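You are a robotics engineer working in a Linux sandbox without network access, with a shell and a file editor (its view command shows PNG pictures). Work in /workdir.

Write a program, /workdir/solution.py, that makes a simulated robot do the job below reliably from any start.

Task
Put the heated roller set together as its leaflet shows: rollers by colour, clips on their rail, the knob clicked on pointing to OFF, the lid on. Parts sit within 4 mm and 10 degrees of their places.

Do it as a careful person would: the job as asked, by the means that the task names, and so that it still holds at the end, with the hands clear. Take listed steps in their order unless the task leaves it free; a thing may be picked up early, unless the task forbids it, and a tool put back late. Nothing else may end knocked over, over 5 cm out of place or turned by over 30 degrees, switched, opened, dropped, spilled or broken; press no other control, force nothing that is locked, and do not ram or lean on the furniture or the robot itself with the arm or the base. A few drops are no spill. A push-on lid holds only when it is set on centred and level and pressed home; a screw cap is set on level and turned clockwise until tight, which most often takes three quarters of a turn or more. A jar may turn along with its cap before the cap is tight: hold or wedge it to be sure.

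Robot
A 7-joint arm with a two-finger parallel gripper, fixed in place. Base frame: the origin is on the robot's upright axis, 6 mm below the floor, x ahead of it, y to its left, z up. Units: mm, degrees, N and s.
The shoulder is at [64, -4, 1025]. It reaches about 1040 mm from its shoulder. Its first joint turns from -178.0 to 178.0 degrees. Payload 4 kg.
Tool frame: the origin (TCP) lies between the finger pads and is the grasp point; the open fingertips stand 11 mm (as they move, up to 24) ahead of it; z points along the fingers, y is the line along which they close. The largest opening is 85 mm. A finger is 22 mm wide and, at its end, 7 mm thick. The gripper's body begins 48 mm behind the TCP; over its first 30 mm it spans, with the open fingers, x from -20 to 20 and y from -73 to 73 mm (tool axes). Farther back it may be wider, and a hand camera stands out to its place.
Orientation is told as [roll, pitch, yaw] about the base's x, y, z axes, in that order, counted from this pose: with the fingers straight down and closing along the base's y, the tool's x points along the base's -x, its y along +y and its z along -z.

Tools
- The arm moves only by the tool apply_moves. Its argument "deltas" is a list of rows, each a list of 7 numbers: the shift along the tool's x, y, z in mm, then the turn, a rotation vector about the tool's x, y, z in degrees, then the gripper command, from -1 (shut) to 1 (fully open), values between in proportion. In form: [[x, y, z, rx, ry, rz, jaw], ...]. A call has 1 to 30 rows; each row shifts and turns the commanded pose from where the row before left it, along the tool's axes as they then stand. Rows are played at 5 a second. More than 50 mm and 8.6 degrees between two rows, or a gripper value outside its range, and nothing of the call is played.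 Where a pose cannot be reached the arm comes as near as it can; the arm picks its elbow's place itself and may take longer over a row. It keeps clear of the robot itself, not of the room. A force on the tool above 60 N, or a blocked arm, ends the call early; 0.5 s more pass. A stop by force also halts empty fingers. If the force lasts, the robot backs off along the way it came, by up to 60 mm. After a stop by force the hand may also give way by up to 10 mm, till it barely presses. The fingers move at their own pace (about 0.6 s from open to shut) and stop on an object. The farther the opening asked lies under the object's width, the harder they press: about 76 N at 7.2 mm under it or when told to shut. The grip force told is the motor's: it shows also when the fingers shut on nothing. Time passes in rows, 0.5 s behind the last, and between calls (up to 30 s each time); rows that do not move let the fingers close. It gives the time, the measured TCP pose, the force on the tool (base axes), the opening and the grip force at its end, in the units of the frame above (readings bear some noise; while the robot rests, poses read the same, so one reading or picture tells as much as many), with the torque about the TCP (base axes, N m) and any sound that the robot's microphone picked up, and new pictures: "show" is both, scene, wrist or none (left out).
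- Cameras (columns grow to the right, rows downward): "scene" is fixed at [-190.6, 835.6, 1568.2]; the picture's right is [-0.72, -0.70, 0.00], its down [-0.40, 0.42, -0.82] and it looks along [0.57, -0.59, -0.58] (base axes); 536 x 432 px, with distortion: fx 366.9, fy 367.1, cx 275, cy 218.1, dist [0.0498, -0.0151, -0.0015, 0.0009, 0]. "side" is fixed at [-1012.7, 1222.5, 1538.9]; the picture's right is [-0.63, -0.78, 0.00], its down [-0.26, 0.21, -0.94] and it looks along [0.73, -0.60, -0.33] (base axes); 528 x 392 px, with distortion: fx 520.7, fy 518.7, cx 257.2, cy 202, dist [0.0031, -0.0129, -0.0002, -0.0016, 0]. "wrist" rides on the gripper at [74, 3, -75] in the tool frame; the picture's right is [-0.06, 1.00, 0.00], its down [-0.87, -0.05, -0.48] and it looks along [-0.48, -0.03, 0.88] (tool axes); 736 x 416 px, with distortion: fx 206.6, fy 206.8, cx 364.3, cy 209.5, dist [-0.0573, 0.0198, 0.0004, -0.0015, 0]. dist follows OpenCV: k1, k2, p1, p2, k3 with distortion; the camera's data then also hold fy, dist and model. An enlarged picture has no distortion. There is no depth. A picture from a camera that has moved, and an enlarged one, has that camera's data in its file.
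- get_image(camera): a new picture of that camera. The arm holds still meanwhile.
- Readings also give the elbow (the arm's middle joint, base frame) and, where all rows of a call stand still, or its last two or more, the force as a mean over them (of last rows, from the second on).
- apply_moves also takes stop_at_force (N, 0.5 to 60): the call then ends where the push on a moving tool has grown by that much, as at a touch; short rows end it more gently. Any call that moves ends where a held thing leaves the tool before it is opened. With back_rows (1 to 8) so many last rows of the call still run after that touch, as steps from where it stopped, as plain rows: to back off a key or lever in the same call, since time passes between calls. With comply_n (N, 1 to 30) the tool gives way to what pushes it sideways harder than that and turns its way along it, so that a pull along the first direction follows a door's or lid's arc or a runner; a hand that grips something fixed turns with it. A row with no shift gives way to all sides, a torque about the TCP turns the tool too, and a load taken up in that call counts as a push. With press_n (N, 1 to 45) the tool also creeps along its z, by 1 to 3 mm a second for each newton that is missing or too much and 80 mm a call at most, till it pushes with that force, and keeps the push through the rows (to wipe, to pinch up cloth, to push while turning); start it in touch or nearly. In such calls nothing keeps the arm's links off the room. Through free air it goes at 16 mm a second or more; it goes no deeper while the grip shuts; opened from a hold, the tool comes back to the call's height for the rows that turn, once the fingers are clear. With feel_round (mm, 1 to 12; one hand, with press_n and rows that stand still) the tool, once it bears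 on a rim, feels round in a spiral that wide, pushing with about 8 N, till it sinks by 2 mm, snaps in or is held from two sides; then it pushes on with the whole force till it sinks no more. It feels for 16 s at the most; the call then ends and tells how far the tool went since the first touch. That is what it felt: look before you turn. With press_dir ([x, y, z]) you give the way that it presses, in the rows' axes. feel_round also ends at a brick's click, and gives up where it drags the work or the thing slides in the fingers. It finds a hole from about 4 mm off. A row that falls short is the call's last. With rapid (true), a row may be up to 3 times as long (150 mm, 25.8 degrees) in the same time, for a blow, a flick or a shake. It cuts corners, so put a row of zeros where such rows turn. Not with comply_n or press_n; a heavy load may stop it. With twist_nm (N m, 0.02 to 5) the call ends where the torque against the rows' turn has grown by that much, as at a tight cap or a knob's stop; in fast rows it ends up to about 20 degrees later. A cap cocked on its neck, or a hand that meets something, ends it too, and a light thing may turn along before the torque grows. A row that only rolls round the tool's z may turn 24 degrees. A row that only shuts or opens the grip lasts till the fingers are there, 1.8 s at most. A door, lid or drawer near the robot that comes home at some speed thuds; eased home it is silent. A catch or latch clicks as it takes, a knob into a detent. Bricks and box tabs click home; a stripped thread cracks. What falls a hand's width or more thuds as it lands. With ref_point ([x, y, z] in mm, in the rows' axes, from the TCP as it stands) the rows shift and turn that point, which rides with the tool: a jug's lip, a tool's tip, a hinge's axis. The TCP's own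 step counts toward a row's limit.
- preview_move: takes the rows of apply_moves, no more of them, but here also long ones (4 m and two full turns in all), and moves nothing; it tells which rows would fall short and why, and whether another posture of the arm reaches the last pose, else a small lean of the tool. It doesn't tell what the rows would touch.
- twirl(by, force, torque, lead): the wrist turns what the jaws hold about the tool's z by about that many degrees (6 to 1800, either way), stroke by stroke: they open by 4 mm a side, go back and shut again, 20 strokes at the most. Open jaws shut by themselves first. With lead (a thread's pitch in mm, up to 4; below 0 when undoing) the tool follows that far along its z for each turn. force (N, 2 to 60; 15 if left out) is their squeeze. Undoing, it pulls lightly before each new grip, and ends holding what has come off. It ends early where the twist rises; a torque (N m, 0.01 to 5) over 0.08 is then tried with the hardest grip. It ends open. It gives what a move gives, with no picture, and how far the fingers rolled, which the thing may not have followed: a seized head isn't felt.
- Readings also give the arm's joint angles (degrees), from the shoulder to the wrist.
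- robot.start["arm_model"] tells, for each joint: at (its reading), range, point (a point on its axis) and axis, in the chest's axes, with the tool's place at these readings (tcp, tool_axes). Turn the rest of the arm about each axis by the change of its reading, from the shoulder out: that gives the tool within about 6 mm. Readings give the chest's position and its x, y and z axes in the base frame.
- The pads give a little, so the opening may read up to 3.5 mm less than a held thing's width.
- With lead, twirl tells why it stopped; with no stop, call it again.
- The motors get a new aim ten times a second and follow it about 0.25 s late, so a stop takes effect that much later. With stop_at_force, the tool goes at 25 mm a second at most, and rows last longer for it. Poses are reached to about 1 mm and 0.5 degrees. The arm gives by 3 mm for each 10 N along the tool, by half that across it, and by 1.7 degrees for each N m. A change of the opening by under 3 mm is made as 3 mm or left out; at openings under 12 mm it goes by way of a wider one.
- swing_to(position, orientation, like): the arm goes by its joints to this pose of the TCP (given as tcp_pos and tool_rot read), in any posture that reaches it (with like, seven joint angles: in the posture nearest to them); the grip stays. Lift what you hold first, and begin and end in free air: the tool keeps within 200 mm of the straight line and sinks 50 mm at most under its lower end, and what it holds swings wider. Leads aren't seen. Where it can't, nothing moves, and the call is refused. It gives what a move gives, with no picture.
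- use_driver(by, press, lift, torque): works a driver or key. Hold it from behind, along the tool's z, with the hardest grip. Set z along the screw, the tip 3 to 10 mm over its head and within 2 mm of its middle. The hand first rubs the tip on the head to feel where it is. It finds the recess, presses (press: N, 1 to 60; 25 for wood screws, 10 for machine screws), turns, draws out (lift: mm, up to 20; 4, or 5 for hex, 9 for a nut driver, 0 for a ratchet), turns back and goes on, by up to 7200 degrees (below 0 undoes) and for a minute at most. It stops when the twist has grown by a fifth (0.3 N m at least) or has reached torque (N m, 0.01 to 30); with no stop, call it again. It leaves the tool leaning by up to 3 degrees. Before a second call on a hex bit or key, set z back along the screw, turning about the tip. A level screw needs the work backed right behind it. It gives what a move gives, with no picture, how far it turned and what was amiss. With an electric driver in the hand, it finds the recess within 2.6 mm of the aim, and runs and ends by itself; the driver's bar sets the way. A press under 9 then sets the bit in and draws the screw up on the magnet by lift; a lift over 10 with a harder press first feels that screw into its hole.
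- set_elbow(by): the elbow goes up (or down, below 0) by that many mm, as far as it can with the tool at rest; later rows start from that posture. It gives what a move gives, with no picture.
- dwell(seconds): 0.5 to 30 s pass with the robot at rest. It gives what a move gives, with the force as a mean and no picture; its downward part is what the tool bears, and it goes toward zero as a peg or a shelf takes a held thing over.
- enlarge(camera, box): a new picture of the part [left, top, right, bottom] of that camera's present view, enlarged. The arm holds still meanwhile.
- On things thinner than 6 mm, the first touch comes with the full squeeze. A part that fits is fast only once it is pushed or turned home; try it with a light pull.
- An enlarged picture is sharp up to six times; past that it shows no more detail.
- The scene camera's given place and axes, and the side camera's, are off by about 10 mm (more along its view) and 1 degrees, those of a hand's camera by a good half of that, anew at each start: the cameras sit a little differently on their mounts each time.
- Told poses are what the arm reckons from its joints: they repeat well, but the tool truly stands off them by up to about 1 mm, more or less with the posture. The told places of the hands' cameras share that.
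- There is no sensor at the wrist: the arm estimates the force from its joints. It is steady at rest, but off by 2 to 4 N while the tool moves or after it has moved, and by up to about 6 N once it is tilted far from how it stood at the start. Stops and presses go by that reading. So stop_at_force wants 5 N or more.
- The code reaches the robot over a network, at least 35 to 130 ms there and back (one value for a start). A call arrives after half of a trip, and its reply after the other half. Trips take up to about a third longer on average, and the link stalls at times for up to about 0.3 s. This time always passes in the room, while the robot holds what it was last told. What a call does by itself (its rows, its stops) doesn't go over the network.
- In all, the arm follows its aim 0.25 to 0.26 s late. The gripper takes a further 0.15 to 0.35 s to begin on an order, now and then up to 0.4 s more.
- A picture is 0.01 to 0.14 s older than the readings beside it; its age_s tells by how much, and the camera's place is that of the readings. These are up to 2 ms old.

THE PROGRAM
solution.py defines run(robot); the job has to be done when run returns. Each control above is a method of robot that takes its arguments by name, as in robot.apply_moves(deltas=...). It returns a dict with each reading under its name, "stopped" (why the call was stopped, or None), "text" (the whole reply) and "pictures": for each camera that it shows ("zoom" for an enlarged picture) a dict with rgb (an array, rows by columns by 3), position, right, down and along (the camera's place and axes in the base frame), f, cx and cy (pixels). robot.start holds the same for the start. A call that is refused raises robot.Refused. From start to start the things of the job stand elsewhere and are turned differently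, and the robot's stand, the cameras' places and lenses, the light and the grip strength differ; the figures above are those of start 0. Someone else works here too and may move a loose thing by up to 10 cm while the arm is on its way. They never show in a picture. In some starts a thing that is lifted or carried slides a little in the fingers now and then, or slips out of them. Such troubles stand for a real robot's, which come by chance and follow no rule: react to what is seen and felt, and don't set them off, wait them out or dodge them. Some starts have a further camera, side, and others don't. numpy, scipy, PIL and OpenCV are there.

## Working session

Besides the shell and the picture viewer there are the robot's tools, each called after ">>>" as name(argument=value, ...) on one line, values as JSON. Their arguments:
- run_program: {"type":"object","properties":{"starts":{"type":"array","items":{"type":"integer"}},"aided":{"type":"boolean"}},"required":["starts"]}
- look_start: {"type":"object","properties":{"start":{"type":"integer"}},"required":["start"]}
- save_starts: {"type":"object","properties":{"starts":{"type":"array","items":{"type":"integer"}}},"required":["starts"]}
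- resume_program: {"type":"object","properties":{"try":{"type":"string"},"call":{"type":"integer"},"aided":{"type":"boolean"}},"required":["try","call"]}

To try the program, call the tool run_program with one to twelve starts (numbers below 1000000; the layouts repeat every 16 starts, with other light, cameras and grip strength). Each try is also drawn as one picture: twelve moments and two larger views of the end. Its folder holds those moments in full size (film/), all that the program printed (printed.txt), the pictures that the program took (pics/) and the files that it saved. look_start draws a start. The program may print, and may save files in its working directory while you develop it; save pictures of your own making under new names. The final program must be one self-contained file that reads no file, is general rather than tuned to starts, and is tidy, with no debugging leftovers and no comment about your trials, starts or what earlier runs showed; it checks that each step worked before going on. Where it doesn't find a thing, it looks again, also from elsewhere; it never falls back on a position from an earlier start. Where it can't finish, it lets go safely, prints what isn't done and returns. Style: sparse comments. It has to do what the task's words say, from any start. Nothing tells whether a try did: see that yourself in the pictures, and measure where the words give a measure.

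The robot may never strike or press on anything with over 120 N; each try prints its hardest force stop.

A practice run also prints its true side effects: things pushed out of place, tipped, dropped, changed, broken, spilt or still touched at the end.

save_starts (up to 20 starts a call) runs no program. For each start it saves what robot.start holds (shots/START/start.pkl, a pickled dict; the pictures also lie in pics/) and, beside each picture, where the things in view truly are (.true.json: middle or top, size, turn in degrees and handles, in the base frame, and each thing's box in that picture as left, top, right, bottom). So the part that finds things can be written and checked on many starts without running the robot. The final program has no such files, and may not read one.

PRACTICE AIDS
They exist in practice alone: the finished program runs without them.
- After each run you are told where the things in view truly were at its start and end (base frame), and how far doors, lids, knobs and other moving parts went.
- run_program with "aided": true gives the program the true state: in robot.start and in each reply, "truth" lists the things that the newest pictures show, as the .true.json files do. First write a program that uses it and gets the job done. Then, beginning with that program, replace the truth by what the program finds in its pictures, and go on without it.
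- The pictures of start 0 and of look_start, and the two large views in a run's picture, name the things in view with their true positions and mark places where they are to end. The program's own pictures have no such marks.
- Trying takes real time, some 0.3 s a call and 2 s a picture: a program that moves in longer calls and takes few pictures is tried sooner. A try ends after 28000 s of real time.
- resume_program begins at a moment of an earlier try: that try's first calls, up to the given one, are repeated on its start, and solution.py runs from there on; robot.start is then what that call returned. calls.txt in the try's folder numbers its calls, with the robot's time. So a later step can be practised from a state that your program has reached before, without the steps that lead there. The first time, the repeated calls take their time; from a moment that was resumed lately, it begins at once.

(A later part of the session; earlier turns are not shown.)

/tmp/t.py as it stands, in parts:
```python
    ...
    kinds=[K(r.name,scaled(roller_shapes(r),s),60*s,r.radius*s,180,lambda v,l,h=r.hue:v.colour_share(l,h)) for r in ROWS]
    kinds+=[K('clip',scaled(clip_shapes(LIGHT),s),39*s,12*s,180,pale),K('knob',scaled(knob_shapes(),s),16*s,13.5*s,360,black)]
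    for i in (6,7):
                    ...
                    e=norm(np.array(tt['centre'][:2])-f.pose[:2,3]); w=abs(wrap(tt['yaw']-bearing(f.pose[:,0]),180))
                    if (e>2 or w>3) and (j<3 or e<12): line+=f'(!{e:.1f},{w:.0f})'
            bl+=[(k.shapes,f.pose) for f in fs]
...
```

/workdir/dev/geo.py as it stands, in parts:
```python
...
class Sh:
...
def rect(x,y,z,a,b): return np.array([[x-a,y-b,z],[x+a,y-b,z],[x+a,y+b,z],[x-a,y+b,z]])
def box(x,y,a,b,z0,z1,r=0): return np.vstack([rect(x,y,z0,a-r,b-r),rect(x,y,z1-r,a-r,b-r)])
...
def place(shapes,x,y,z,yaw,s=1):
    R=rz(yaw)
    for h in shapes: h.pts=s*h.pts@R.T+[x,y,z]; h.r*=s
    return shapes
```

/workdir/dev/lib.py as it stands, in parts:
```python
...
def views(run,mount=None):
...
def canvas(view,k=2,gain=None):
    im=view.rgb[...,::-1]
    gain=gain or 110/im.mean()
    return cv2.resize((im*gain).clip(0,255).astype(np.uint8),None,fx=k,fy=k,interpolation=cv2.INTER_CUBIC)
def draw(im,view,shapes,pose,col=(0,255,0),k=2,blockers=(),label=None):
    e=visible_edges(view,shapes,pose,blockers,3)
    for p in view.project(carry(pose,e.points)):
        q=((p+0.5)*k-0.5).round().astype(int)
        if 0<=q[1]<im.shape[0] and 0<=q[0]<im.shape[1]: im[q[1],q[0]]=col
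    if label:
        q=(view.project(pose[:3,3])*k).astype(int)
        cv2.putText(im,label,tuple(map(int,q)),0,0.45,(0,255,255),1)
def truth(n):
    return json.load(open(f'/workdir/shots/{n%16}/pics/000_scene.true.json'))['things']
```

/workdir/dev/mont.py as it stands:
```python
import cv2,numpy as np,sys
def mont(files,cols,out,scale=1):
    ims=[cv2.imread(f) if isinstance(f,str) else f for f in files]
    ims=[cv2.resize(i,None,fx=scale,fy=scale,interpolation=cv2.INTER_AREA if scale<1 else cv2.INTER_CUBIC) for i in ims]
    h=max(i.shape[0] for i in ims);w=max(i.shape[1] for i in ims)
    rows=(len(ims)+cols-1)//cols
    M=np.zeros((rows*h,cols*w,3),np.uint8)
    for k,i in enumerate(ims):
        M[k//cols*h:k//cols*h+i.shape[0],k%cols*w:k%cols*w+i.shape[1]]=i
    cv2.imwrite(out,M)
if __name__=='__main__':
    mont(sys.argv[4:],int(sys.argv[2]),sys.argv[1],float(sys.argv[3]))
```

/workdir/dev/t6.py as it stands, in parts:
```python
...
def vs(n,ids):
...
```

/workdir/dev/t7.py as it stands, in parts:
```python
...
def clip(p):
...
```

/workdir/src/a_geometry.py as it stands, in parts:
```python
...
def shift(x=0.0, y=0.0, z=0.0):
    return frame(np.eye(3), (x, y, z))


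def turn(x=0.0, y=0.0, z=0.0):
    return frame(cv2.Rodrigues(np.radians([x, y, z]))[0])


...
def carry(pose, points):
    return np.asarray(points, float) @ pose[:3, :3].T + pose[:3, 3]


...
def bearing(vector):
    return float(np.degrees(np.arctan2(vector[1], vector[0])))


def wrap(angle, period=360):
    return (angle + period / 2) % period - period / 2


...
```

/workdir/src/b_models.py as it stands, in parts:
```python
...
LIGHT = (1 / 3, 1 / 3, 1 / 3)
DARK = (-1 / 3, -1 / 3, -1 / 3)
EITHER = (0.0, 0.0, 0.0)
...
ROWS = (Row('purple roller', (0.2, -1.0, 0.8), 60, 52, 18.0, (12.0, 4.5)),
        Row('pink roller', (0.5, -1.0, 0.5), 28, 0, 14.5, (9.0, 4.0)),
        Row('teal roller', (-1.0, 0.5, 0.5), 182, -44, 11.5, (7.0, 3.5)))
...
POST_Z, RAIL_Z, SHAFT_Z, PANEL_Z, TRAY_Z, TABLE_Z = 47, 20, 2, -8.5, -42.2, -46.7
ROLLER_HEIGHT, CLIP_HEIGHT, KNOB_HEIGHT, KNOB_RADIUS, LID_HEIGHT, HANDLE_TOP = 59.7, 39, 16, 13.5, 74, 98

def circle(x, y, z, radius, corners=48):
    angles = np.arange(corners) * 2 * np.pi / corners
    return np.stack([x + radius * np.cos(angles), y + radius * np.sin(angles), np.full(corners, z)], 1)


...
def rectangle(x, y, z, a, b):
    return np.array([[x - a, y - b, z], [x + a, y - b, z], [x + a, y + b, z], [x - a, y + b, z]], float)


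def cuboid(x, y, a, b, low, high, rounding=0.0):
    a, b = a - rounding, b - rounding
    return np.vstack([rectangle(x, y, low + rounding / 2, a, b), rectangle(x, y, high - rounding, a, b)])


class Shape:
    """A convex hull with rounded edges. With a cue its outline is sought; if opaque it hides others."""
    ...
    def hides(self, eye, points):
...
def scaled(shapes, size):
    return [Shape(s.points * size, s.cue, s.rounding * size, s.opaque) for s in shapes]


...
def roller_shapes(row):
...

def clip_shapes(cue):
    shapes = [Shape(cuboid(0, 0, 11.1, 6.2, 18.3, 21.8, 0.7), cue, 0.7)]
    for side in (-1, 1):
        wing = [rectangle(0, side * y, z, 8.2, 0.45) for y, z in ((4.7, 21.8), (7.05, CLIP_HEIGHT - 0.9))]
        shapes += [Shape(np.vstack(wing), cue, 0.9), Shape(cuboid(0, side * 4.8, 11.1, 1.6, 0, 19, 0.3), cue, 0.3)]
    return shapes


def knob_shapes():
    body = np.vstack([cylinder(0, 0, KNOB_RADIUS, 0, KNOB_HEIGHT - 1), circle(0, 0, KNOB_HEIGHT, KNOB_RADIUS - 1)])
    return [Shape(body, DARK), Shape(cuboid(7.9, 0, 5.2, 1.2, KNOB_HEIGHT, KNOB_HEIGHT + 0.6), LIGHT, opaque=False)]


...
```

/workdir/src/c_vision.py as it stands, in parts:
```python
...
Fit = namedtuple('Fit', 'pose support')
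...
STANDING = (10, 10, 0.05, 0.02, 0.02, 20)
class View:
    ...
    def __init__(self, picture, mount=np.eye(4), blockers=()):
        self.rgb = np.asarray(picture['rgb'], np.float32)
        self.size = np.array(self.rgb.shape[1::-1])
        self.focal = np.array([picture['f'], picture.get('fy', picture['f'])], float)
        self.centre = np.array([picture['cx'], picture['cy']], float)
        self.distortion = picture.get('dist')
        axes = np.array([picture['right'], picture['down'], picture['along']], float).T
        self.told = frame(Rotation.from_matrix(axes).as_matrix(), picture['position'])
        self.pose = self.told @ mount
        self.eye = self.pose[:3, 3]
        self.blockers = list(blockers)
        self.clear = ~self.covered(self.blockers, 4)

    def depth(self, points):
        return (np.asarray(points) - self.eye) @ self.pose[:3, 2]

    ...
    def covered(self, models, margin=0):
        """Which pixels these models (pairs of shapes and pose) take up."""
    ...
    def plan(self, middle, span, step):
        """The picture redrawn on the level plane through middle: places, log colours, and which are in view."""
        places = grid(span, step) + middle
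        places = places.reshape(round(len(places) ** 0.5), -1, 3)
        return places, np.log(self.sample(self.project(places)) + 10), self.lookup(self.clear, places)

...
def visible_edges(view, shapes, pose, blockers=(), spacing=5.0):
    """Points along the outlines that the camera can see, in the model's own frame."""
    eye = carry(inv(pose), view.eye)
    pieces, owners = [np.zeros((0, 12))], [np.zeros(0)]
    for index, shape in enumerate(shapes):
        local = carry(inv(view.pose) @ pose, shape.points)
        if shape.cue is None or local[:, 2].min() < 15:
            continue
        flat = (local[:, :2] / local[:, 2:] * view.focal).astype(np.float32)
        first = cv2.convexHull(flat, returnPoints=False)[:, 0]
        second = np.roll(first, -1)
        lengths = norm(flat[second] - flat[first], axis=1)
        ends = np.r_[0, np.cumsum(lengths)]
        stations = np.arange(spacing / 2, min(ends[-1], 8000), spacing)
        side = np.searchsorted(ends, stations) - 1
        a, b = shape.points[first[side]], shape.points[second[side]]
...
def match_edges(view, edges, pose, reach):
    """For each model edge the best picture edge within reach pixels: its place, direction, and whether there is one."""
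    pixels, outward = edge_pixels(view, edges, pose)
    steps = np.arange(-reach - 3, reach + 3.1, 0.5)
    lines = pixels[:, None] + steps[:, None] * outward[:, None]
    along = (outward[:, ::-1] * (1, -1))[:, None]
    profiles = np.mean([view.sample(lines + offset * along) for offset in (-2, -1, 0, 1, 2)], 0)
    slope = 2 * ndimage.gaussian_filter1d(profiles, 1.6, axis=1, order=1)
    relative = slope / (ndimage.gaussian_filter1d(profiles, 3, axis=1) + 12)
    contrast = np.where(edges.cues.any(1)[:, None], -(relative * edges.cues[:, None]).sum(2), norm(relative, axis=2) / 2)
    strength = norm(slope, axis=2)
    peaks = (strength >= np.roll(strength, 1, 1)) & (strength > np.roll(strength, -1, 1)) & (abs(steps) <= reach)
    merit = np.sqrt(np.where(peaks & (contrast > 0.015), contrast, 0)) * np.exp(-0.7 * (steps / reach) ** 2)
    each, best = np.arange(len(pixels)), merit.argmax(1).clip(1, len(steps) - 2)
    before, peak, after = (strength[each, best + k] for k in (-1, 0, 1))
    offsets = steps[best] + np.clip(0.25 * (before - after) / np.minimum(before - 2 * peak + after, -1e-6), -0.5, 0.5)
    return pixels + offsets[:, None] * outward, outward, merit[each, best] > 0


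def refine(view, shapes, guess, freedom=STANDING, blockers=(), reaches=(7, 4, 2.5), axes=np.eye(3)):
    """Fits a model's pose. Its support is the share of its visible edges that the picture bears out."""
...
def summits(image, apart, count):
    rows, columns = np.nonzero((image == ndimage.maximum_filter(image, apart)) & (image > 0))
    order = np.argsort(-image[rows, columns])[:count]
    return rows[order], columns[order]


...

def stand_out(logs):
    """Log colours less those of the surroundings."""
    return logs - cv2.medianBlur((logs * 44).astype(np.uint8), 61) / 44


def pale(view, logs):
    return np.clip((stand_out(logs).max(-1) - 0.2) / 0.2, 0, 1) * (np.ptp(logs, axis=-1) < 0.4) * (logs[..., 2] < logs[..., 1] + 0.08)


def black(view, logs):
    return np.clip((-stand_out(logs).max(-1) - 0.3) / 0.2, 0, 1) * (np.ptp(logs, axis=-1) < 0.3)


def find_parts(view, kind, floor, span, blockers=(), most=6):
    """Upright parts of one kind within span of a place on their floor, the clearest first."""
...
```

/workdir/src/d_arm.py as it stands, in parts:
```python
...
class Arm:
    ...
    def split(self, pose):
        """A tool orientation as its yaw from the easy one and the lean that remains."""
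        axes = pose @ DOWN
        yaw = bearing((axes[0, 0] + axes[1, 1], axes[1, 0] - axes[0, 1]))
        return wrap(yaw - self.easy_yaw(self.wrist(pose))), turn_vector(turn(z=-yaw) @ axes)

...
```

View /tmp/m.png

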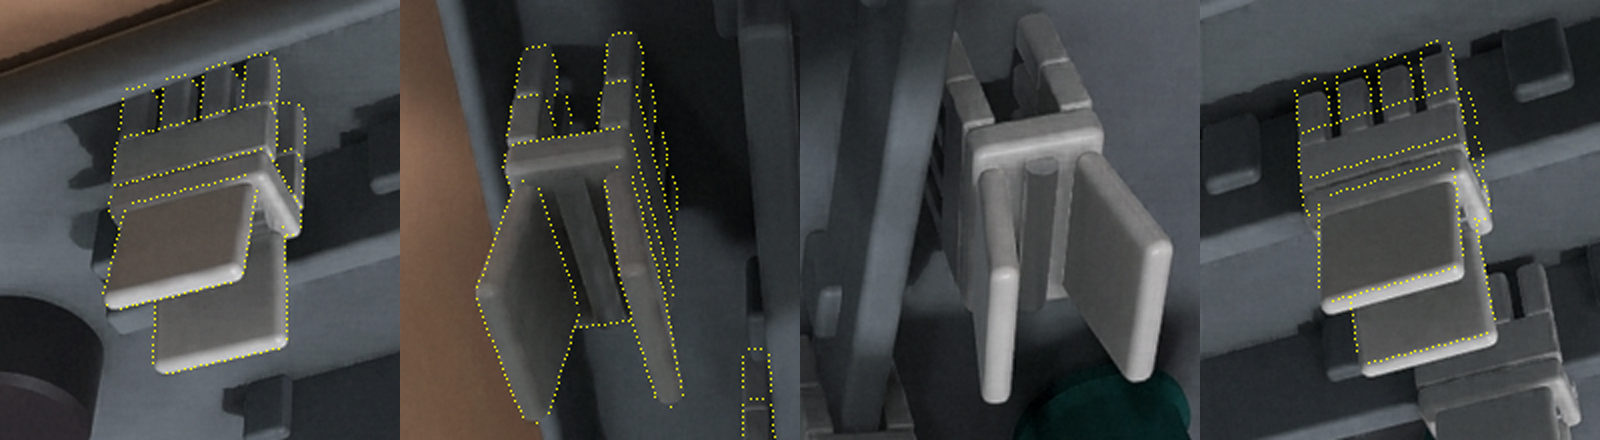

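```bash
cd /workdir && python3 - <<'E'
s=open('/workdir/src/b_models.py').read()
a=s.index('def clip_shapes'); b=s.index('def knob_shapes')
s=s[:a]+'''def clip_shapes():
    shapes = [Shape(cuboid(0, 0, 11, 6.5, 18.3, 22.3, 0.7), LIGHT, 0.7)]
    for side in (-1, 1):
        wing = [rectangle(0, side * y, z, 8, 0.36) for y, z in ((4.75, 22.3), (7, CLIP_HEIGHT - 1))]
        shapes += [Shape(np.vstack(wing), LIGHT, 1.0), Shape(cuboid(0, side * 4.8, 11, 1.75, 9.9, 18.3, 0.6), LIGHT, 0.6)]
        shapes += [Shape(cuboid(x, side * 4.8, 2, 1.7, 0.4, 11, 0.6), LIGHT, 0.6) for x in (-9, -3, 3, 9)]
    return shapes


'''+s[b:]
s=s.replace("59.7, 39, 16","59.7, 39.3, 16")
open('/workdir/src/b_models.py','w').write(s)
s=open('/workdir/src/c_vision.py').read()
s=s.replace('''    for index, shape in enumerate(shapes):
        if shape.opaque:
            hidden |= shape.hides(eye, probes) & (owners != index)
''','''    behind = eye + 2 * (probes[:len(table)] - eye)
    solid = np.array([shape.opaque for shape in shapes])[owners[:len(table)]]
    for index, shape in enumerate(shapes):
        if shape.opaque:
            hidden |= shape.hides(eye, probes) & (owners != index)
            table[solid & shape.hides(eye, behind), 9:] = EITHER
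''')
s=s.replace("pieces, owners = [np.zeros((0, 12))], [np.zeros(0)]","pieces, owners = [np.zeros((0, 12))], [np.zeros(0, int)]")
s=s.replace('''        self.clear = ~self.covered(self.blockers, 4)
''','''        self.clear = ~self.covered(self.blockers, 4)
        smooth = cv2.GaussianBlur(self.rgb, (0, 0), sigmaX=0.7, sigmaY=1.4)
        self.grain = float(np.quantile(norm(smooth[:, 2:] - smooth[:, :-2], axis=2), 0.4)) / 2
''')
s=s.replace('''& (abs(steps) <= reach)
''','''& (abs(steps) <= reach)
    peaks &= strength > 2.5 * view.grain
''')
open('/workdir/src/c_vision.py','w').write(s)
E
sed -i 's/clip_shapes(LIGHT)/clip_shapes()/; s/line=f.{n} {i}:./line=f"{n} {i} g{v.grain:.2f}:"/; s/e>2 or w>3/e>3 or w>8/' /tmp/t.py; python3 /tmp/t.py
cat > /tmp/t2.py <<'E'
exec(open('/workdir/dev/lib.py').read())
ims=[]
for n in (1,2,6,15):
    (mount,heater,s),V=views(f'runs/006_start{n}')
    v=V[7]
    places, logs, inside = v.plan(carry(heater,s*np.array([300,-100,TRAY_Z+25])), 200, 1.0)
    im=(np.exp(logs)-10)[...,::-1].copy()
    ims.append((im*1.3).clip(0,255).astype(np.uint8))
    places, logs, inside = v.plan(carry(heater,s*np.array([300,-100,TRAY_Z+25])), 200, 1.5)
    m=np.stack([black(v,logs),pale(v,logs),pale(v,logs)],-1)*inside[...,None]
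    ims.append(cv2.resize((m*255).astype(np.uint8),(401,401)))
mont(ims,4,'/tmp/m.png')
E
python3 /tmp/t2.py
```

```text
1 6 g0.48: | 0.93 0.93 0.84 0.81 | 0.85 0.81 0.81 0.80 | 0.87 0.86 0.85 0.83 | 0.71 0.62 | 0.90 4.4s
1 7 g0.66: | 0.88 0.86 0.83 0.81 | 0.92 0.87 0.85 0.79 | 0.88 0.88 0.86 0.84 | 0.75 0.72 0.69 0.58(!7.0,14) | 0.96 4.7s
2 6 g1.03: | 0.85 0.85 0.81 0.78 | 0.85 0.84 0.82 0.71 | 0.86 0.86 0.84 0.82 | 0.46 | 0.54 4.6s
2 7 g1.13: | 0.95 0.90 0.86 0.79 | 0.86 0.86 0.79 0.74 | 0.86 0.85 0.85 0.85 | 0.46 0.46 | 1.00 4.7s
4 6 g0.65: | 0.90 0.86 0.83 0.83 | 0.87 0.84 0.84 0.81 | 0.93 0.85 0.82 0.82 | 0.66(!11.3,4) 0.48 0.47 | 0.62 4.3s
4 7 g0.69: | 0.87 0.85 0.79 0.77 | 0.97 0.87 0.86 0.85 | 0.91 0.89 0.87 0.80 | 0.67 0.58 0.57 0.48 0.48 | 0.93 4.2s
6 6 g0.58: | 0.89 0.86 0.84 0.84 | 0.88 0.84 0.81 0.80 | 0.87 0.85 0.85 0.85 | 0.60 0.59 0.46 | 0.93 4.7s
6 7 g0.79: | 0.91 0.90 0.87 0.83 | 0.96 0.86 0.77 0.75 | 0.90 0.89 0.86 0.85 | 0.61 0.47 | 0.96 4.5s
8 6 g0.75: | 0.95 0.94 0.88 0.85 | 0.90 0.84 0.80 0.79 | 0.98 0.85 0.84 0.83 | 0.78 0.59 0.56 0.46 0.46 | 0.71 4.4s
8 7 g0.94: | 0.95 0.91 0.91 0.90 | 0.93 0.89 0.77 0.66(!2.2,14) | 0.93 0.91 0.90 0.86 | 0.77 0.50 0.46 0.45 | 0.72 4.5s
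12 6 g0.75: | 0.82 0.81 0.77 | 0.95 0.85 0.82 0.80 | 0.86 0.85 0.81 | 0.53 | 0.50 4.4s
12 7 g1.05: | 0.91 0.85 0.81 0.78(!1.6,24) | 0.86 0.82 0.76 0.75 | 0.89 0.88 0.86 0.77 | 0.57(!11.5,44) 0.52 0.51 0.45 | 1.00 4.7s
13 6 g0.57: | 0.88 0.82 0.78 0.76 | 0.90 0.87 0.84 0.70 | 0.89 0.89 0.89 0.83 | | 0.45 4.5s
13 7 g0.86: | 0.90 0.89 0.86 0.79 | 0.87 0.87 0.83 0.73 | 0.97 0.92(!1.0,22) 0.88 0.83 | | 1.00 4.4s
15 6 g0.61: | 0.93 0.91 0.89 0.79 | 0.97 0.87 0.82 0.79 | 0.93 0.87 0.82 0.81 | 0.59 0.55(!7.7,13) 0.49 | 0.90 4.1s
15 7 g0.73: | 0.92 0.92 0.89 0.85 | 0.94 0.87 0.86 0.79 | 0.90 0.88 0.88 0.83(!1.9,80) | | 0.93 4.3s
```

View /tmp/m.png

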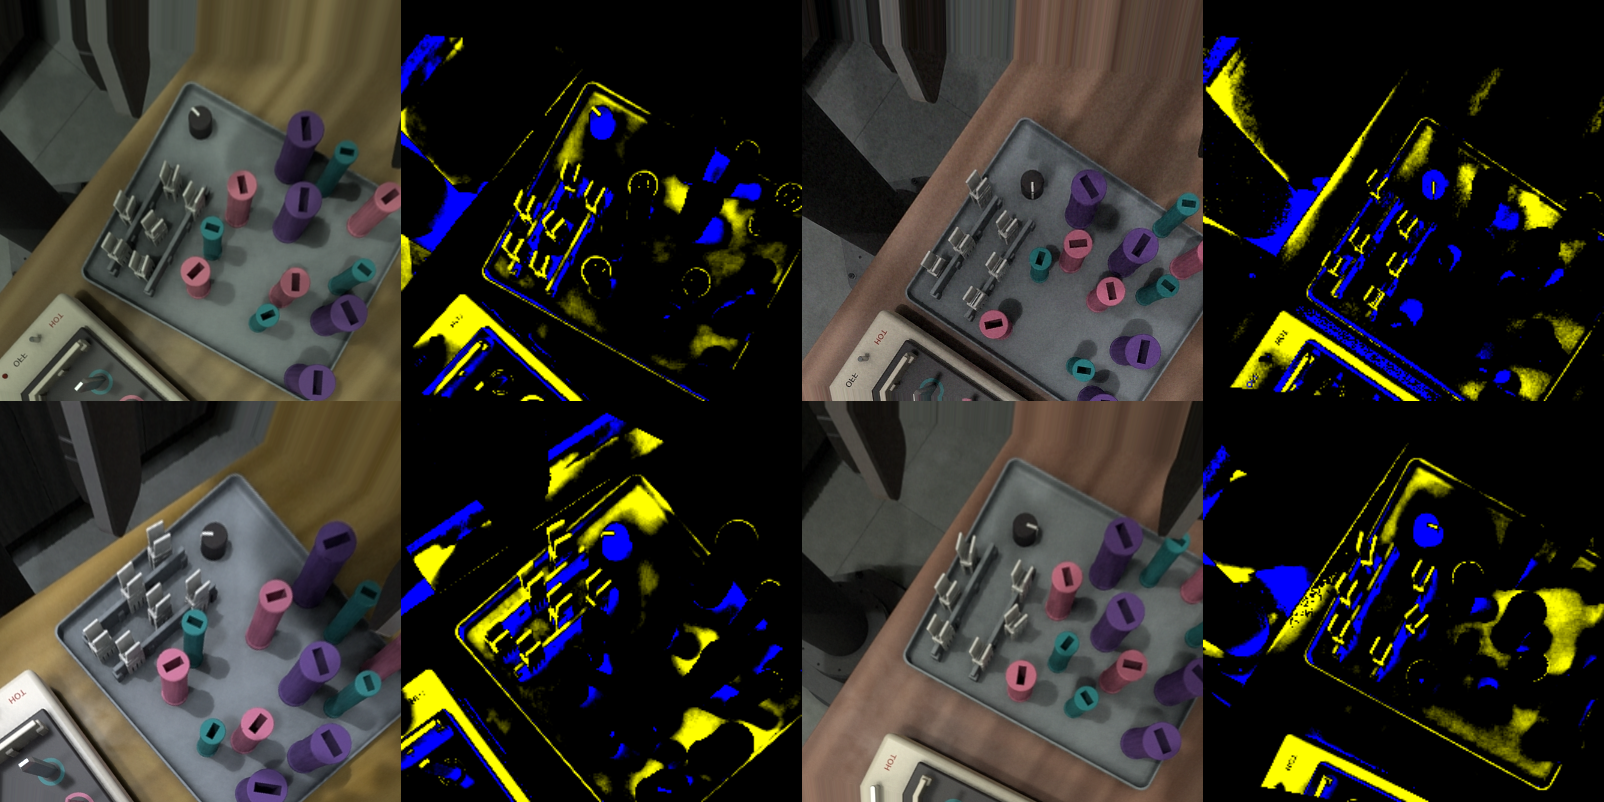

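```bash
cd /workdir && python3 - <<'E'
s=open('/workdir/src/c_vision.py').read()
s=s[:s.index('def stand_out')]
s+='''def find_parts(view, kind, floor, span, blockers=()):
    """Upright parts of one kind within span of a place on their floor, found by the figures on their tops."""
    places, logs, inside = view.plan(floor + (0, 0, kind.height), span, 0.8)
    logs = cv2.GaussianBlur(logs, (0, 0), 1.0)
    inside = ndimage.binary_erosion(inside, iterations=2)
    sinks = []
    for figure in kind.top:
        slope = np.array(np.gradient(logs @ np.float32(figure.cue)))
        field = inside * slope / (norm(slope, axis=0) + 0.03)
        sinks.append(-np.gradient(field[0], axis=0) - np.gradient(field[1], axis=1))
    yaws, scores = range(0, kind.period, 10), []
    for yaw in yaws:
        answers = []
        for figure, sink in zip(kind.top, sinks):
            outline = carry(turn(z=yaw), figure.points)[:, :2].astype(np.float32) / 0.8
            fine = cv2.fillConvexPoly(np.zeros((255, 255), np.float32), np.rint(5 * outline + 127).astype(np.int32), 1.0)
            kernel = cv2.resize(fine, (51, 51), interpolation=cv2.INTER_AREA) / cv2.arcLength(outline, True)
            answers.append(cv2.filter2D(sink, -1, kernel).clip(0))
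        scores.append(np.sqrt(np.prod(answers, 0)))
    scores, found = np.array(scores), []
    for row, column in zip(*summits(scores.max(0) - 0.2, 15, kind.count + 3)):
        guess = shift(*places[row, column, :2], floor[2]) @ turn(z=yaws[scores[:, row, column].argmax()])
        if all(norm((guess - other.pose)[:2, 3]) > 1.3 * kind.radius for other in found):
            others = [*blockers, *((kind.shapes, fit.pose) for fit in found)]
            fit = refine(view, kind.shapes, guess, kind.freedom, others, (4, 3, 2.5))
            support = float(np.sqrt(fit.support * scores[:, row, column].max() / 0.7))
            if support > 0.3:
                found.append(Fit(fit.pose, (support, fit.support, scores[:, row, column].max())))
    return found
'''
open('/workdir/src/c_vision.py','w').write(s)
E
cat > /tmp/t.py <<'E'
exec(open('/workdir/dev/lib.py').read())
K=namedtuple('K','name shapes height radius period top count freedom')
ims=[]
F=lambda p,c:Shape(p,c,opaque=False)
for n in (1,2,4,6,8,12,13,15):
    (mount,heater,s),V=views(f'runs/006_start{n}')
    T=truth(n)
    kinds=[K(r.name,scaled(roller_shapes(r),s),60*s,r.radius*s,180,scaled([F(circle(0,0,0,r.radius),np.add(r.cue,0.12)),F(rectangle(0,0,0,*r.slot),DARK)],s),4,STANDING) for r in ROWS]
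    kinds+=[K('clip',scaled(clip_shapes(),s),39.3*s,12*s,180,scaled([F(rectangle(0,y,0,9,1.4),LIGHT) for y in(-7,7)],s),6,(10,10,1.5,.02,.02,20)),
      K('knob',scaled(knob_shapes(),s),16*s,13.5*s,360,scaled([F(circle(0,0,0,13.3),DARK),F(rectangle(7.9,0,0,5.2,1.3),LIGHT)],s),1,STANDING)]
    for i in (6,7):
        v=V[i]; im=canvas(v); bl=[]; line=f'{n} {i}:'; t=time.time()
        for j,k in enumerate(kinds):
            fs=find_parts(v,k,carry(heater,s*np.array([300,-45,TRAY_Z])),220,bl)
            line+=' |'
            for f in fs:
                draw(im,v,k.shapes,f.pose,blockers=bl,label=f'{f.support[0]:.2f}')
                line+=f' {f.support[1]*100:.0f}/{f.support[2]*100:.0f}'
                if j<4:
                    tt=min(T[1:],key=lambda t:norm(np.array(t['centre'][:2])-f.pose[:2,3]))
                    e=norm(np.array(tt['centre'][:2])-f.pose[:2,3]); w=abs(wrap(tt['yaw']-bearing(f.pose[:,0]),180))
                    if (e>3 or w>8) and (j<3 or e<12): line+=f'(!{e:.0f},{w:.0f})'
            bl+=[(k.shapes,f.pose) for f in fs if f.support[0]>.7]
        print(line,f'{time.time()-t:.1f}s')
        cv2.imwrite(f'/tmp/d_{n}_{i}.png',im)
E
python3 /tmp/t.py
```

```text
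1 6: | 93/81 84/81 93/80 81/76 47/43(!140,38) 20/40(!109,35) 27/39(!5,1) | 85/81 77/80 73/79 79/77 51/52(!132,12) 52/51(!179,10) 56/47 | 85/84 89/82 81/82 86/81 50/60(!126,1) 53/59(!165,11) 52/52(!209,29) | 62/82 75/78 74/78 61/77 72/77 71/77 19/53 | 62/59 40/54 54/51 50/51 3.7s
1 7: | 81/81 87/79 88/76 83/76 32/41(!4,1) 36/37(!5,2) 24/34(!22,50) | 79/80 92/77 84/77 83/73 55/49 77/45 59/45 | 89/82 86/82 88/80 84/79 35/54(!130,1) 34/49(!41,9) 33/45(!14,3) | 72/83 67/83 69/81 74/81 70/79 62/78 41/51 | 43/61 40/55 3.7s
2 6: | 84/84 81/83 78/82 84/81 50/53(!88,27) 35/47(!4,0) 29/44(!4,2) | 69/83 80/83 85/82 49/51(!124,48) 50/49(!78,52) 73/48 | 80/85 84/84 84/84 85/84 49/60(!123,39) 46/52(!77,48) | 82/79 60/76 57/75 80/73 66/71 57/66 41/53 34/50 | 97/57 26/53 41/53 3.6s
2 7: | 79/82 90/80 84/77 34/44(!3,1) 39/43(!3,4) 35/40(!4,4) 97/38 | 72/84 77/82 82/79 86/77 57/48(!3,2) 67/46(!4,2) 33/44(!4,0) | 84/86 86/83 84/82 85/82 43/47(!81,46) 37/42(!11,4) 20/39(!22,39) | 72/81 77/81 75/79 81/79 61/79 75/73 40/56 | 44/59 57/59 43/57 3.6s
4 6: | 86/83 82/82 84/82 90/52 17/51(!195,61) 49/44(!88,89) 26/43(!5,5) | 79/81 83/80 86/80 80/79 53/60(!144,88) 51/52(!95,87) 51/46(!4,2) | 80/85 93/84 82/83 87/83 49/64(!142,64) 53/64(!90,64) 37/42(!16,6) | 68/83 63/78 70/78 72/78 27/57 39/51 54/50 43/48 | 36/53 45/52 43/51 63/50 3.6s
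4 7: | 75/84 79/83 88/80 85/76 33/41(!5,2) 35/40(!6,1) | 82/81 79/81 97/80 83/77 53/60(!96,82) 67/44(!4,1) 46/43(!4,2) | 79/85 85/82 89/81 95/81 43/65(!144,54) 39/57(!91,51) 29/39(!15,55) | 83/82 85/81 61/81 29/57 69/53 30/50 90/45 44/41 | 90/58 32/53 53/53 36/50 3.6s
6 6: | 89/82 84/81 87/80 83/80 23/39(!109,52) 21/39(!5,3) 34/39 | 81/82 77/81 83/79 88/79 33/51(!235,62) 44/49(!131,13) 51/47(!184,58) | 84/83 85/83 83/82 85/82 47/64(!176,9) 52/62(!133,10) 23/41(!29,46) | 74/82 65/82 55/81 57/80 61/79 61/75 42/55 22/55 | 35/55 42/51 3.7s
6 7: | 83/81 90/77 87/77 91/74 33/42(!5,5) 26/35(!5,0) 24/35(!115,3) | 86/81 95/80 78/76 72/46(!4,1) 48/45 62/44(!3,1) | 82/83 84/81 87/79 34/52(!141,17) 90/51 34/46(!22,5) | 55/84 67/83(!3,0) 70/82 66/82 64/81 79/80 35/57 29/44 | 52/55 33/49 3.5s
8 6: | 84/85 89/83 94/82 91/79 49/52(!85,72) 43/46(!4,1) | 80/87 79/85 85/82 91/82 55/59(!94,3) 58/58(!143,72) 52/48 | 80/86 84/85 98/83 80/83 51/67(!136,51) 52/62(!85,53) 38/44(!14,2) | 78/84 64/83 72/83 74/80 70/79 77/76 29/63 | 36/55 48/52 3.4s
8 7: | 91/84 96/80 90/79 91/76 41/47(!4,4) 33/44 40/39(!4,2) | 77/85 93/80 89/76 72/48(!4,1) 65/47(!4,3) 50/44(!4,0) | 91/85 93/80 84/79 90/78 50/41(!14,4) 33/40(!16,2) 39/39(!43,8) | 71/84 83/82 68/82 87/82 77/80 89/78 38/56 | 96/53 38/52 3.4s
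12 6: | 81/86 76/85 81/81 42/51(!150,74) 46/42(!107,88) 40/42(!4,4) 32/41(!3,6) | 79/84 83/83 80/83 95/80 49/50(!143,89) 44/47(!96,64) 45/46(!5,1) | 85/86 84/85 80/83 57/42(!142,39) 23/40(!95,5) 33/37(!19,9) 29/35(!24,34) | 76/82 71/82 81/77 24/52 28/51 37/50 32/50 44/49 50/48 | 65/52 58/51 3.3s
12 7: | 86/85 91/81 81/78 37/40(!4,1) 22/38(!3,1) 31/37(!5,4) 29/35(!19,11) | 76/82 81/82 74/82 33/47 62/46(!5,0) 86/45 72/45(!4,2) | 76/85 85/81 84/81 89/77 31/52(!107,89) 42/45(!12,36) 25/42(!20,0) | 64/82 63/80 81/78 81/64 41/53 28/46 36/45 47/42 26/41 | 47/49 50/48 96/48 3.4s
13 6: | 80/82 76/82 88/80 78/80 51/55(!99,68) 49/55(!148,68) 32/40(!5,0) | 70/83 84/81 88/79 90/79 51/57(!150,3) 52/55(!105,4) 45/47(!3,0) | 83/83 81/83 89/83 90/81 46/61(!143,13) 49/54(!94,12) 36/50(!39,10) | 55/80 54/79 66/78 57/77 59/72 65/68 40/60 29/51 | 52/57 57/56 43/55 3.4s
13 7: | 78/81 86/79 89/78 90/74 35/50 39/40(!4,1) | 73/82 87/76 80/76 85/71 72/48(!3,2) 57/45(!3,3) 39/45(!3,0) | 84/83 88/79 98/79 30/47(!14,1) 23/43(!13,29) 60/41(!6,4) 17/40(!12,3) | 43/82 66/80 71/80 75/79 64/78 71/78 40/43 36/42 | 69/55 69/55 96/51 3.4s
15 6: | 79/80 89/80 91/79 94/78 35/42(!5,1) 29/42(!6,6) | 79/82 80/81 87/79 97/77 45/45(!137,28) 42/45(!3,1) 61/45(!5,3) | 79/85 81/81 95/79 87/79 40/61(!183,7) 51/59(!132,24) 30/49(!6,2) | 42/80 56/80 77/79 62/78 56/77 57/77(!3,1) 37/60 39/52 | 41/55 43/55 22/54 54/54 3.5s
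15 7: | 92/79 88/77 85/75 90/75 27/41(!5,1) 35/41(!7,2) 33/39(!3,1) | 77/81 94/77 83/77 86/75 71/45 62/44(!3,2) 62/43 | 85/82 90/81 88/76 33/40(!43,21) 36/38(!17,9) 39/36(!17,18) 28/36(!11,4) | 65/83(!3,1) 66/83 60/80 68/80 60/80 77/79 44/57 42/56 | 58/58 41/51 65/51 3.6s
```

```bash
cd /workdir && (cd dev && sed -n 1,11p t3.py > /tmp/t3a.py && PYTHONPATH=. python3 /tmp/t3a.py | tail -2 | head -1)
cat > dev/t8.py <<'E'
exec(open('/workdir/dev/t6.py').read().split('ims=[]')[0])
for n,(x,y,w) in {1:(-293.2,8.5,4.1),2:(-257.4,-55.7,12),12:(-242,60.3,170.1),13:(-268.8,-33.9,169.5),15:(-277.2,-98,23.6)}.items():
    V,cam,H,s=vs(n,(25,28,30))
    P=H@np.r_[x,y,-46.7*s,1]; w+=np.degrees(np.arctan2(H[1,0],H[0,0]))
    par=dict(x=P[0],y=P[1],w=w,a=118.3,b=93.2,h=74,ha=34.2,hb=8.6,hh=98,r=3,t=2.5)
    def model(p):
        return place([Sh(box(0,0,p['a'],p['b'],0,p['h']),'dark',solid=False),Sh(rect(0,0,0,p['a']-p['t'],p['b']-p['t']),'light',solid=False),Sh(box(0,0,p['ha'],p['hb'],p['h']+1.5,p['hh'],p['r']),'any',p['r'])],p['x'],p['y'],P[2],p['w'],s)
    par,_=fit(V,model,par,[k for k in par if k!='r'],[4,2.5],cam,camfree=False,perview=True,verbose=0)
E
python3 dev/t8.py | grep "'x'"; cat runs/005_start0/printed.txt | cut -c1-200 | head -30
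```

```text
{'x': 133.65, 'y': 693.96, 'w': -43.7, 'a': 118.0, 'b': 92.94, 'h': 74.69, 'ha': 34.24, 'hb': 8.38, 'hh': 98.55, 'r': 3.0, 't': 2.15}
{'x': 109.09, 'y': 634.5, 'w': -44.01, 'a': 117.97, 'b': 93.0, 'h': 74.66, 'ha': 34.39, 'hb': 8.16, 'hh': 98.62, 'r': 3.0, 't': 2.25}
{'x': 12.2, 'y': 795.53, 'w': 151.51, 'a': 117.85, 'b': 92.81, 'h': 74.89, 'ha': 34.25, 'hb': 8.2, 'hh': 98.59, 'r': 3.0, 't': 2.13}
go [600. 300. 850.] -> [600.8, 300.8, 849.0] [-0.3, -0.2, -179.9] F [-0.6, -1.3, 0.1] T [-0.02, -0.13, -0.08] w 85.2 0.0 q [33.3, 51.9, 10.0, 62.0, -9.0, 66.9, -23.3] t 10.0 None ["joints allow a turn
    err [ 0.8  0.8 -1. ] [0.3 0.2 0.1]
raw [0, 0, 0, 0, 0, 0, 1] 1 [600.3, 300.8, 849.4] [-0.3, -0.1, -179.8] [-0.8, -2.0, -0.1] 85.2 0.0 10.9 None ['mean force: [-0.87, -1.98, -0.14]']
raw [0, 0, 0, 0, 0, 0, 1] 1 [600.3, 300.8, 849.5] [-0.3, -0.1, -179.7] [-0.8, -2.0, -0.1] 85.2 0.0 11.7 None ['mean force: [-0.87, -1.98, -0.13]']
raw [0, 0, 0, 0, 0, 0, 1] 1 [600.3, 300.8, 849.4] [-0.3, -0.1, -179.7] [-0.8, -1.9, -0.1] 85.2 0.1 12.6 None ['mean force: [-0.85, -1.98, -0.13]']
raw [0, 0, 0, 0, 0, 0, 1] 10 [600.3, 300.8, 849.4] [-0.3, -0.1, -179.8] [-0.9, -1.9, -0.1] 85.2 0.0 15.2 None ['mean force: [-0.86, -1.95, -0.13]']
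raw [0.3, 0, 0, 0, 0, 0, 1] 1 [600.3, 300.8, 849.4] [-0.3, -0.1, -179.8] [-0.9, -1.9, -0.1] 85.2 0.0 16.0 None []
raw [0.3, 0, 0, 0, 0, 0, 1] 1 [600.3, 300.8, 849.4] [-0.3, -0.1, -179.8] [-0.9, -1.9, -0.1] 85.2 0.0 16.8 None []
raw [0.3, 0, 0, 0, 0, 0, 1] 1 [600.3, 300.8, 849.4] [-0.3, -0.1, -179.7] [-0.9, -1.9, -0.1] 85.2 0.1 17.7 None []
raw [0.3, 0, 0, 0, 0, 0, 1] 1 [601.3, 300.7, 849.7] [-0.3, -0.1, -179.7] [-1.2, -0.9, 0.1] 85.2 0.2 18.5 None []
raw [-0.3, 0, 0, 0, 0, 0, 1] 1 [601.3, 300.7, 849.8] [-0.3, -0.1, -179.7] [-1.2, -0.9, 0.1] 85.2 0.1 19.3 None []
raw [-0.3, 0, 0, 0, 0, 0, 1] 1 [599.9, 301.0, 849.7] [-0.3, -0.1, -179.7] [0.1, -0.5, -0.5] 85.2 0.1 20.2 None []
raw [-0.3, 0, 0, 0, 0, 0, 1] 1 [600.0, 300.9, 849.6] [-0.3, -0.1, -179.7] [0.0, -0.5, -0.5] 85.2 0.1 21.0 None []
raw [-0.3, 0, 0, 0, 0, 0, 1] 1 [600.0, 300.9, 849.5] [-0.3, -0.1, -179.7] [0.0, -0.6, -0.5] 85.2 0.0 21.9 None []
raw [0, 0, 0, 0.3, 0, 0, 1] 1 [600.0, 300.8, 849.6] [-0.3, -0.1, -179.7] [0.1, -0.5, -0.5] 85.2 0.0 22.7 None []
raw [0, 0, 0, 0.3, 0, 0, 1] 1 [600.0, 301.0, 849.8] [-1.1, 0.0, -179.7] [-0.3, -1.0, 0.3] 85.2 0.0 23.5 None []
raw [0, 0, 20, 0, 0, 0, 0] 1 [600.1, 300.7, 829.9] [-1.0, -0.1, -179.7] [-0.7, -0.2, 1.1] 43.2 0.1 24.9 None []
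raw [0, 0, 20, 0, 0, 0, 0] 1 [600.0, 301.4, 810.4] [-1.0, -0.1, -179.7] [-1.4, -3.6, 0.5] 43.2 0.0 25.8 None []
raw [0, 0, 20, 0, 0, 0, 0] 1 [600.4, 301.7, 790.2] [-1.0, -0.1, -179.8] [-1.7, -2.7, 1.8] 43.2 0.0 26.6 None []
raw [0, 0, -20, 0, 0, 0, 0] 4 [600.2, 301.4, 809.9] [-1.0, -0.1, -179.7] [-1.2, -1.9, -1.3] 43.2 0.1 28.0 None ['mean force: [-1.18, -1.86, -0.93]']
raw [0, 0, -20, 0, 0, 0, 0] 4 [599.8, 301.0, 830.2] [-1.0, -0.1, -179.7] [-0.3, -1.8, -0.9] 43.2 0.0 29.5 None ['mean force: [-0.42, -1.85, -0.78]']
raw [0, 0, -20, 0, 0, 0, 0] 4 [599.9, 301.0, 849.6] [-1.0, -0.1, -179.7] [-1.5, -1.0, 0.4] 43.2 0.0 31.0 None ['mean force: [-1.45, -0.91, 0.49]']
go [683.3 358.  765.6] -> [683.7, 357.1, 766.3] [0.0, -0.3, -141.2] F [-1.1, -2.7, 0.4] T [0.29, -0.07, 0.05] w 46.4 0.1 q [30.1, 76.5, 2.6, 22.2, -2.5, 81.7, 9.6] t 32.8 None ["joints allow a turn ab
    err [ 0.41 -0.87  0.68] [-0.19  0.23 -0.1 ]
go [683.3 358.  765.6] -> [683.3, 358.9, 766.1] [0.0, 0.3, -141.2] F [-0.7, -2.1, 0.5] T [0.23, 0.08, 0.07] w 46.4 0.0 q [30.2, 75.6, 2.5, 24.2, -2.5, 79.9, 9.6] t 33.7 None ["joints allow a turn abou
    err [0.01 0.93 0.48] [ 0.19 -0.23 -0.1 ]
go [683.3 358.  702.6] -> [683.1, 357.2, 701.4] [-0.1, 0.2, -141.3] F [-0.7, -1.1, 0.6] T [0.06, -0.14, -0.05] w 46.4 0.2 q [30.1, 80.2, 2.4, 25.6, -2.6, 74.1, 9.7] t 35.4 None ["joints allow a turn a
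    err [-0.19 -0.77 -1.22] [ 0.2  -0.09 -0.2 ]
go [683.3 358.  702.6] -> [682.6, 358.1, 702.3] [0.0, -0.3, -140.8] F [-1.2, -0.3, -0.9] T [-0.04, -0.2, -0.11] w 46.4 0.0 q [30.2, 80.8, 2.4, 23.8, -2.5, 75.7, 10.0] t 36.2 None ["joints allow a turn
    err [-0.69  0.13 -0.32] [-0.19  0.23  0.3 ]Traceback (most recent call last):
  File "/tmp/t3a.py", line 1, in <module>
    from geo import *
  File "/workdir/dev/geo.py", line 1, in <module>
    import pickle,glob,cv2,numpy as np
ModuleNotFoundError: No module named 'cv2'
Traceback (most recent call last):
  File "/workdir/dev/t8.py", line 3, in <module>
    V,cam,H,s=vs(n,(25,28,30))
              ~~^^^^^^^^^^^^^^
  File "<string>", line 11, in vs
FileNotFoundError: [Errno 2] No such file or directory: '/workdir/runs/006_start13/pics/025_zoom.json'
```

```bash
cd /workdir/dev && cp /tmp/t3a.py . && python3 t3a.py | tail -2 | head -1; rm t3a.py; cd ..; grep -n "stop\|was asked" runs/005_start0/printed.txt | cut -c1-420 | head -5
```

```text
{'sx': 69.5, 'sy': -125.01, 'sr': 2.82, 'sh': 2.06, 'bx': 126.52, 'by': -26.83, 'bb': 117.42, 'bz': -35.23, 'br': 8.4, 'bt': -8.5}
67:go [492.3 391.1 725.4] -> [491.7, 391.1, 729.3] [0.0, 0.0, -141.8] F [-0.2, -1.9, 1.9] T [0.27, 0.0, 0.05] w 15.6 20.3 q [45.0, 57.0, 5.6, 76.3, -6.4, 47.0, 0.6] t 62.6 stopped in row 5: the force on the tool changed by as much as was asked; the commanded pose now lies on the row's line, as far along as the tool got ["joints allow a turn about the tool's z of: [210.0, -210.0]", "stopped in row 5: the force on the 
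```

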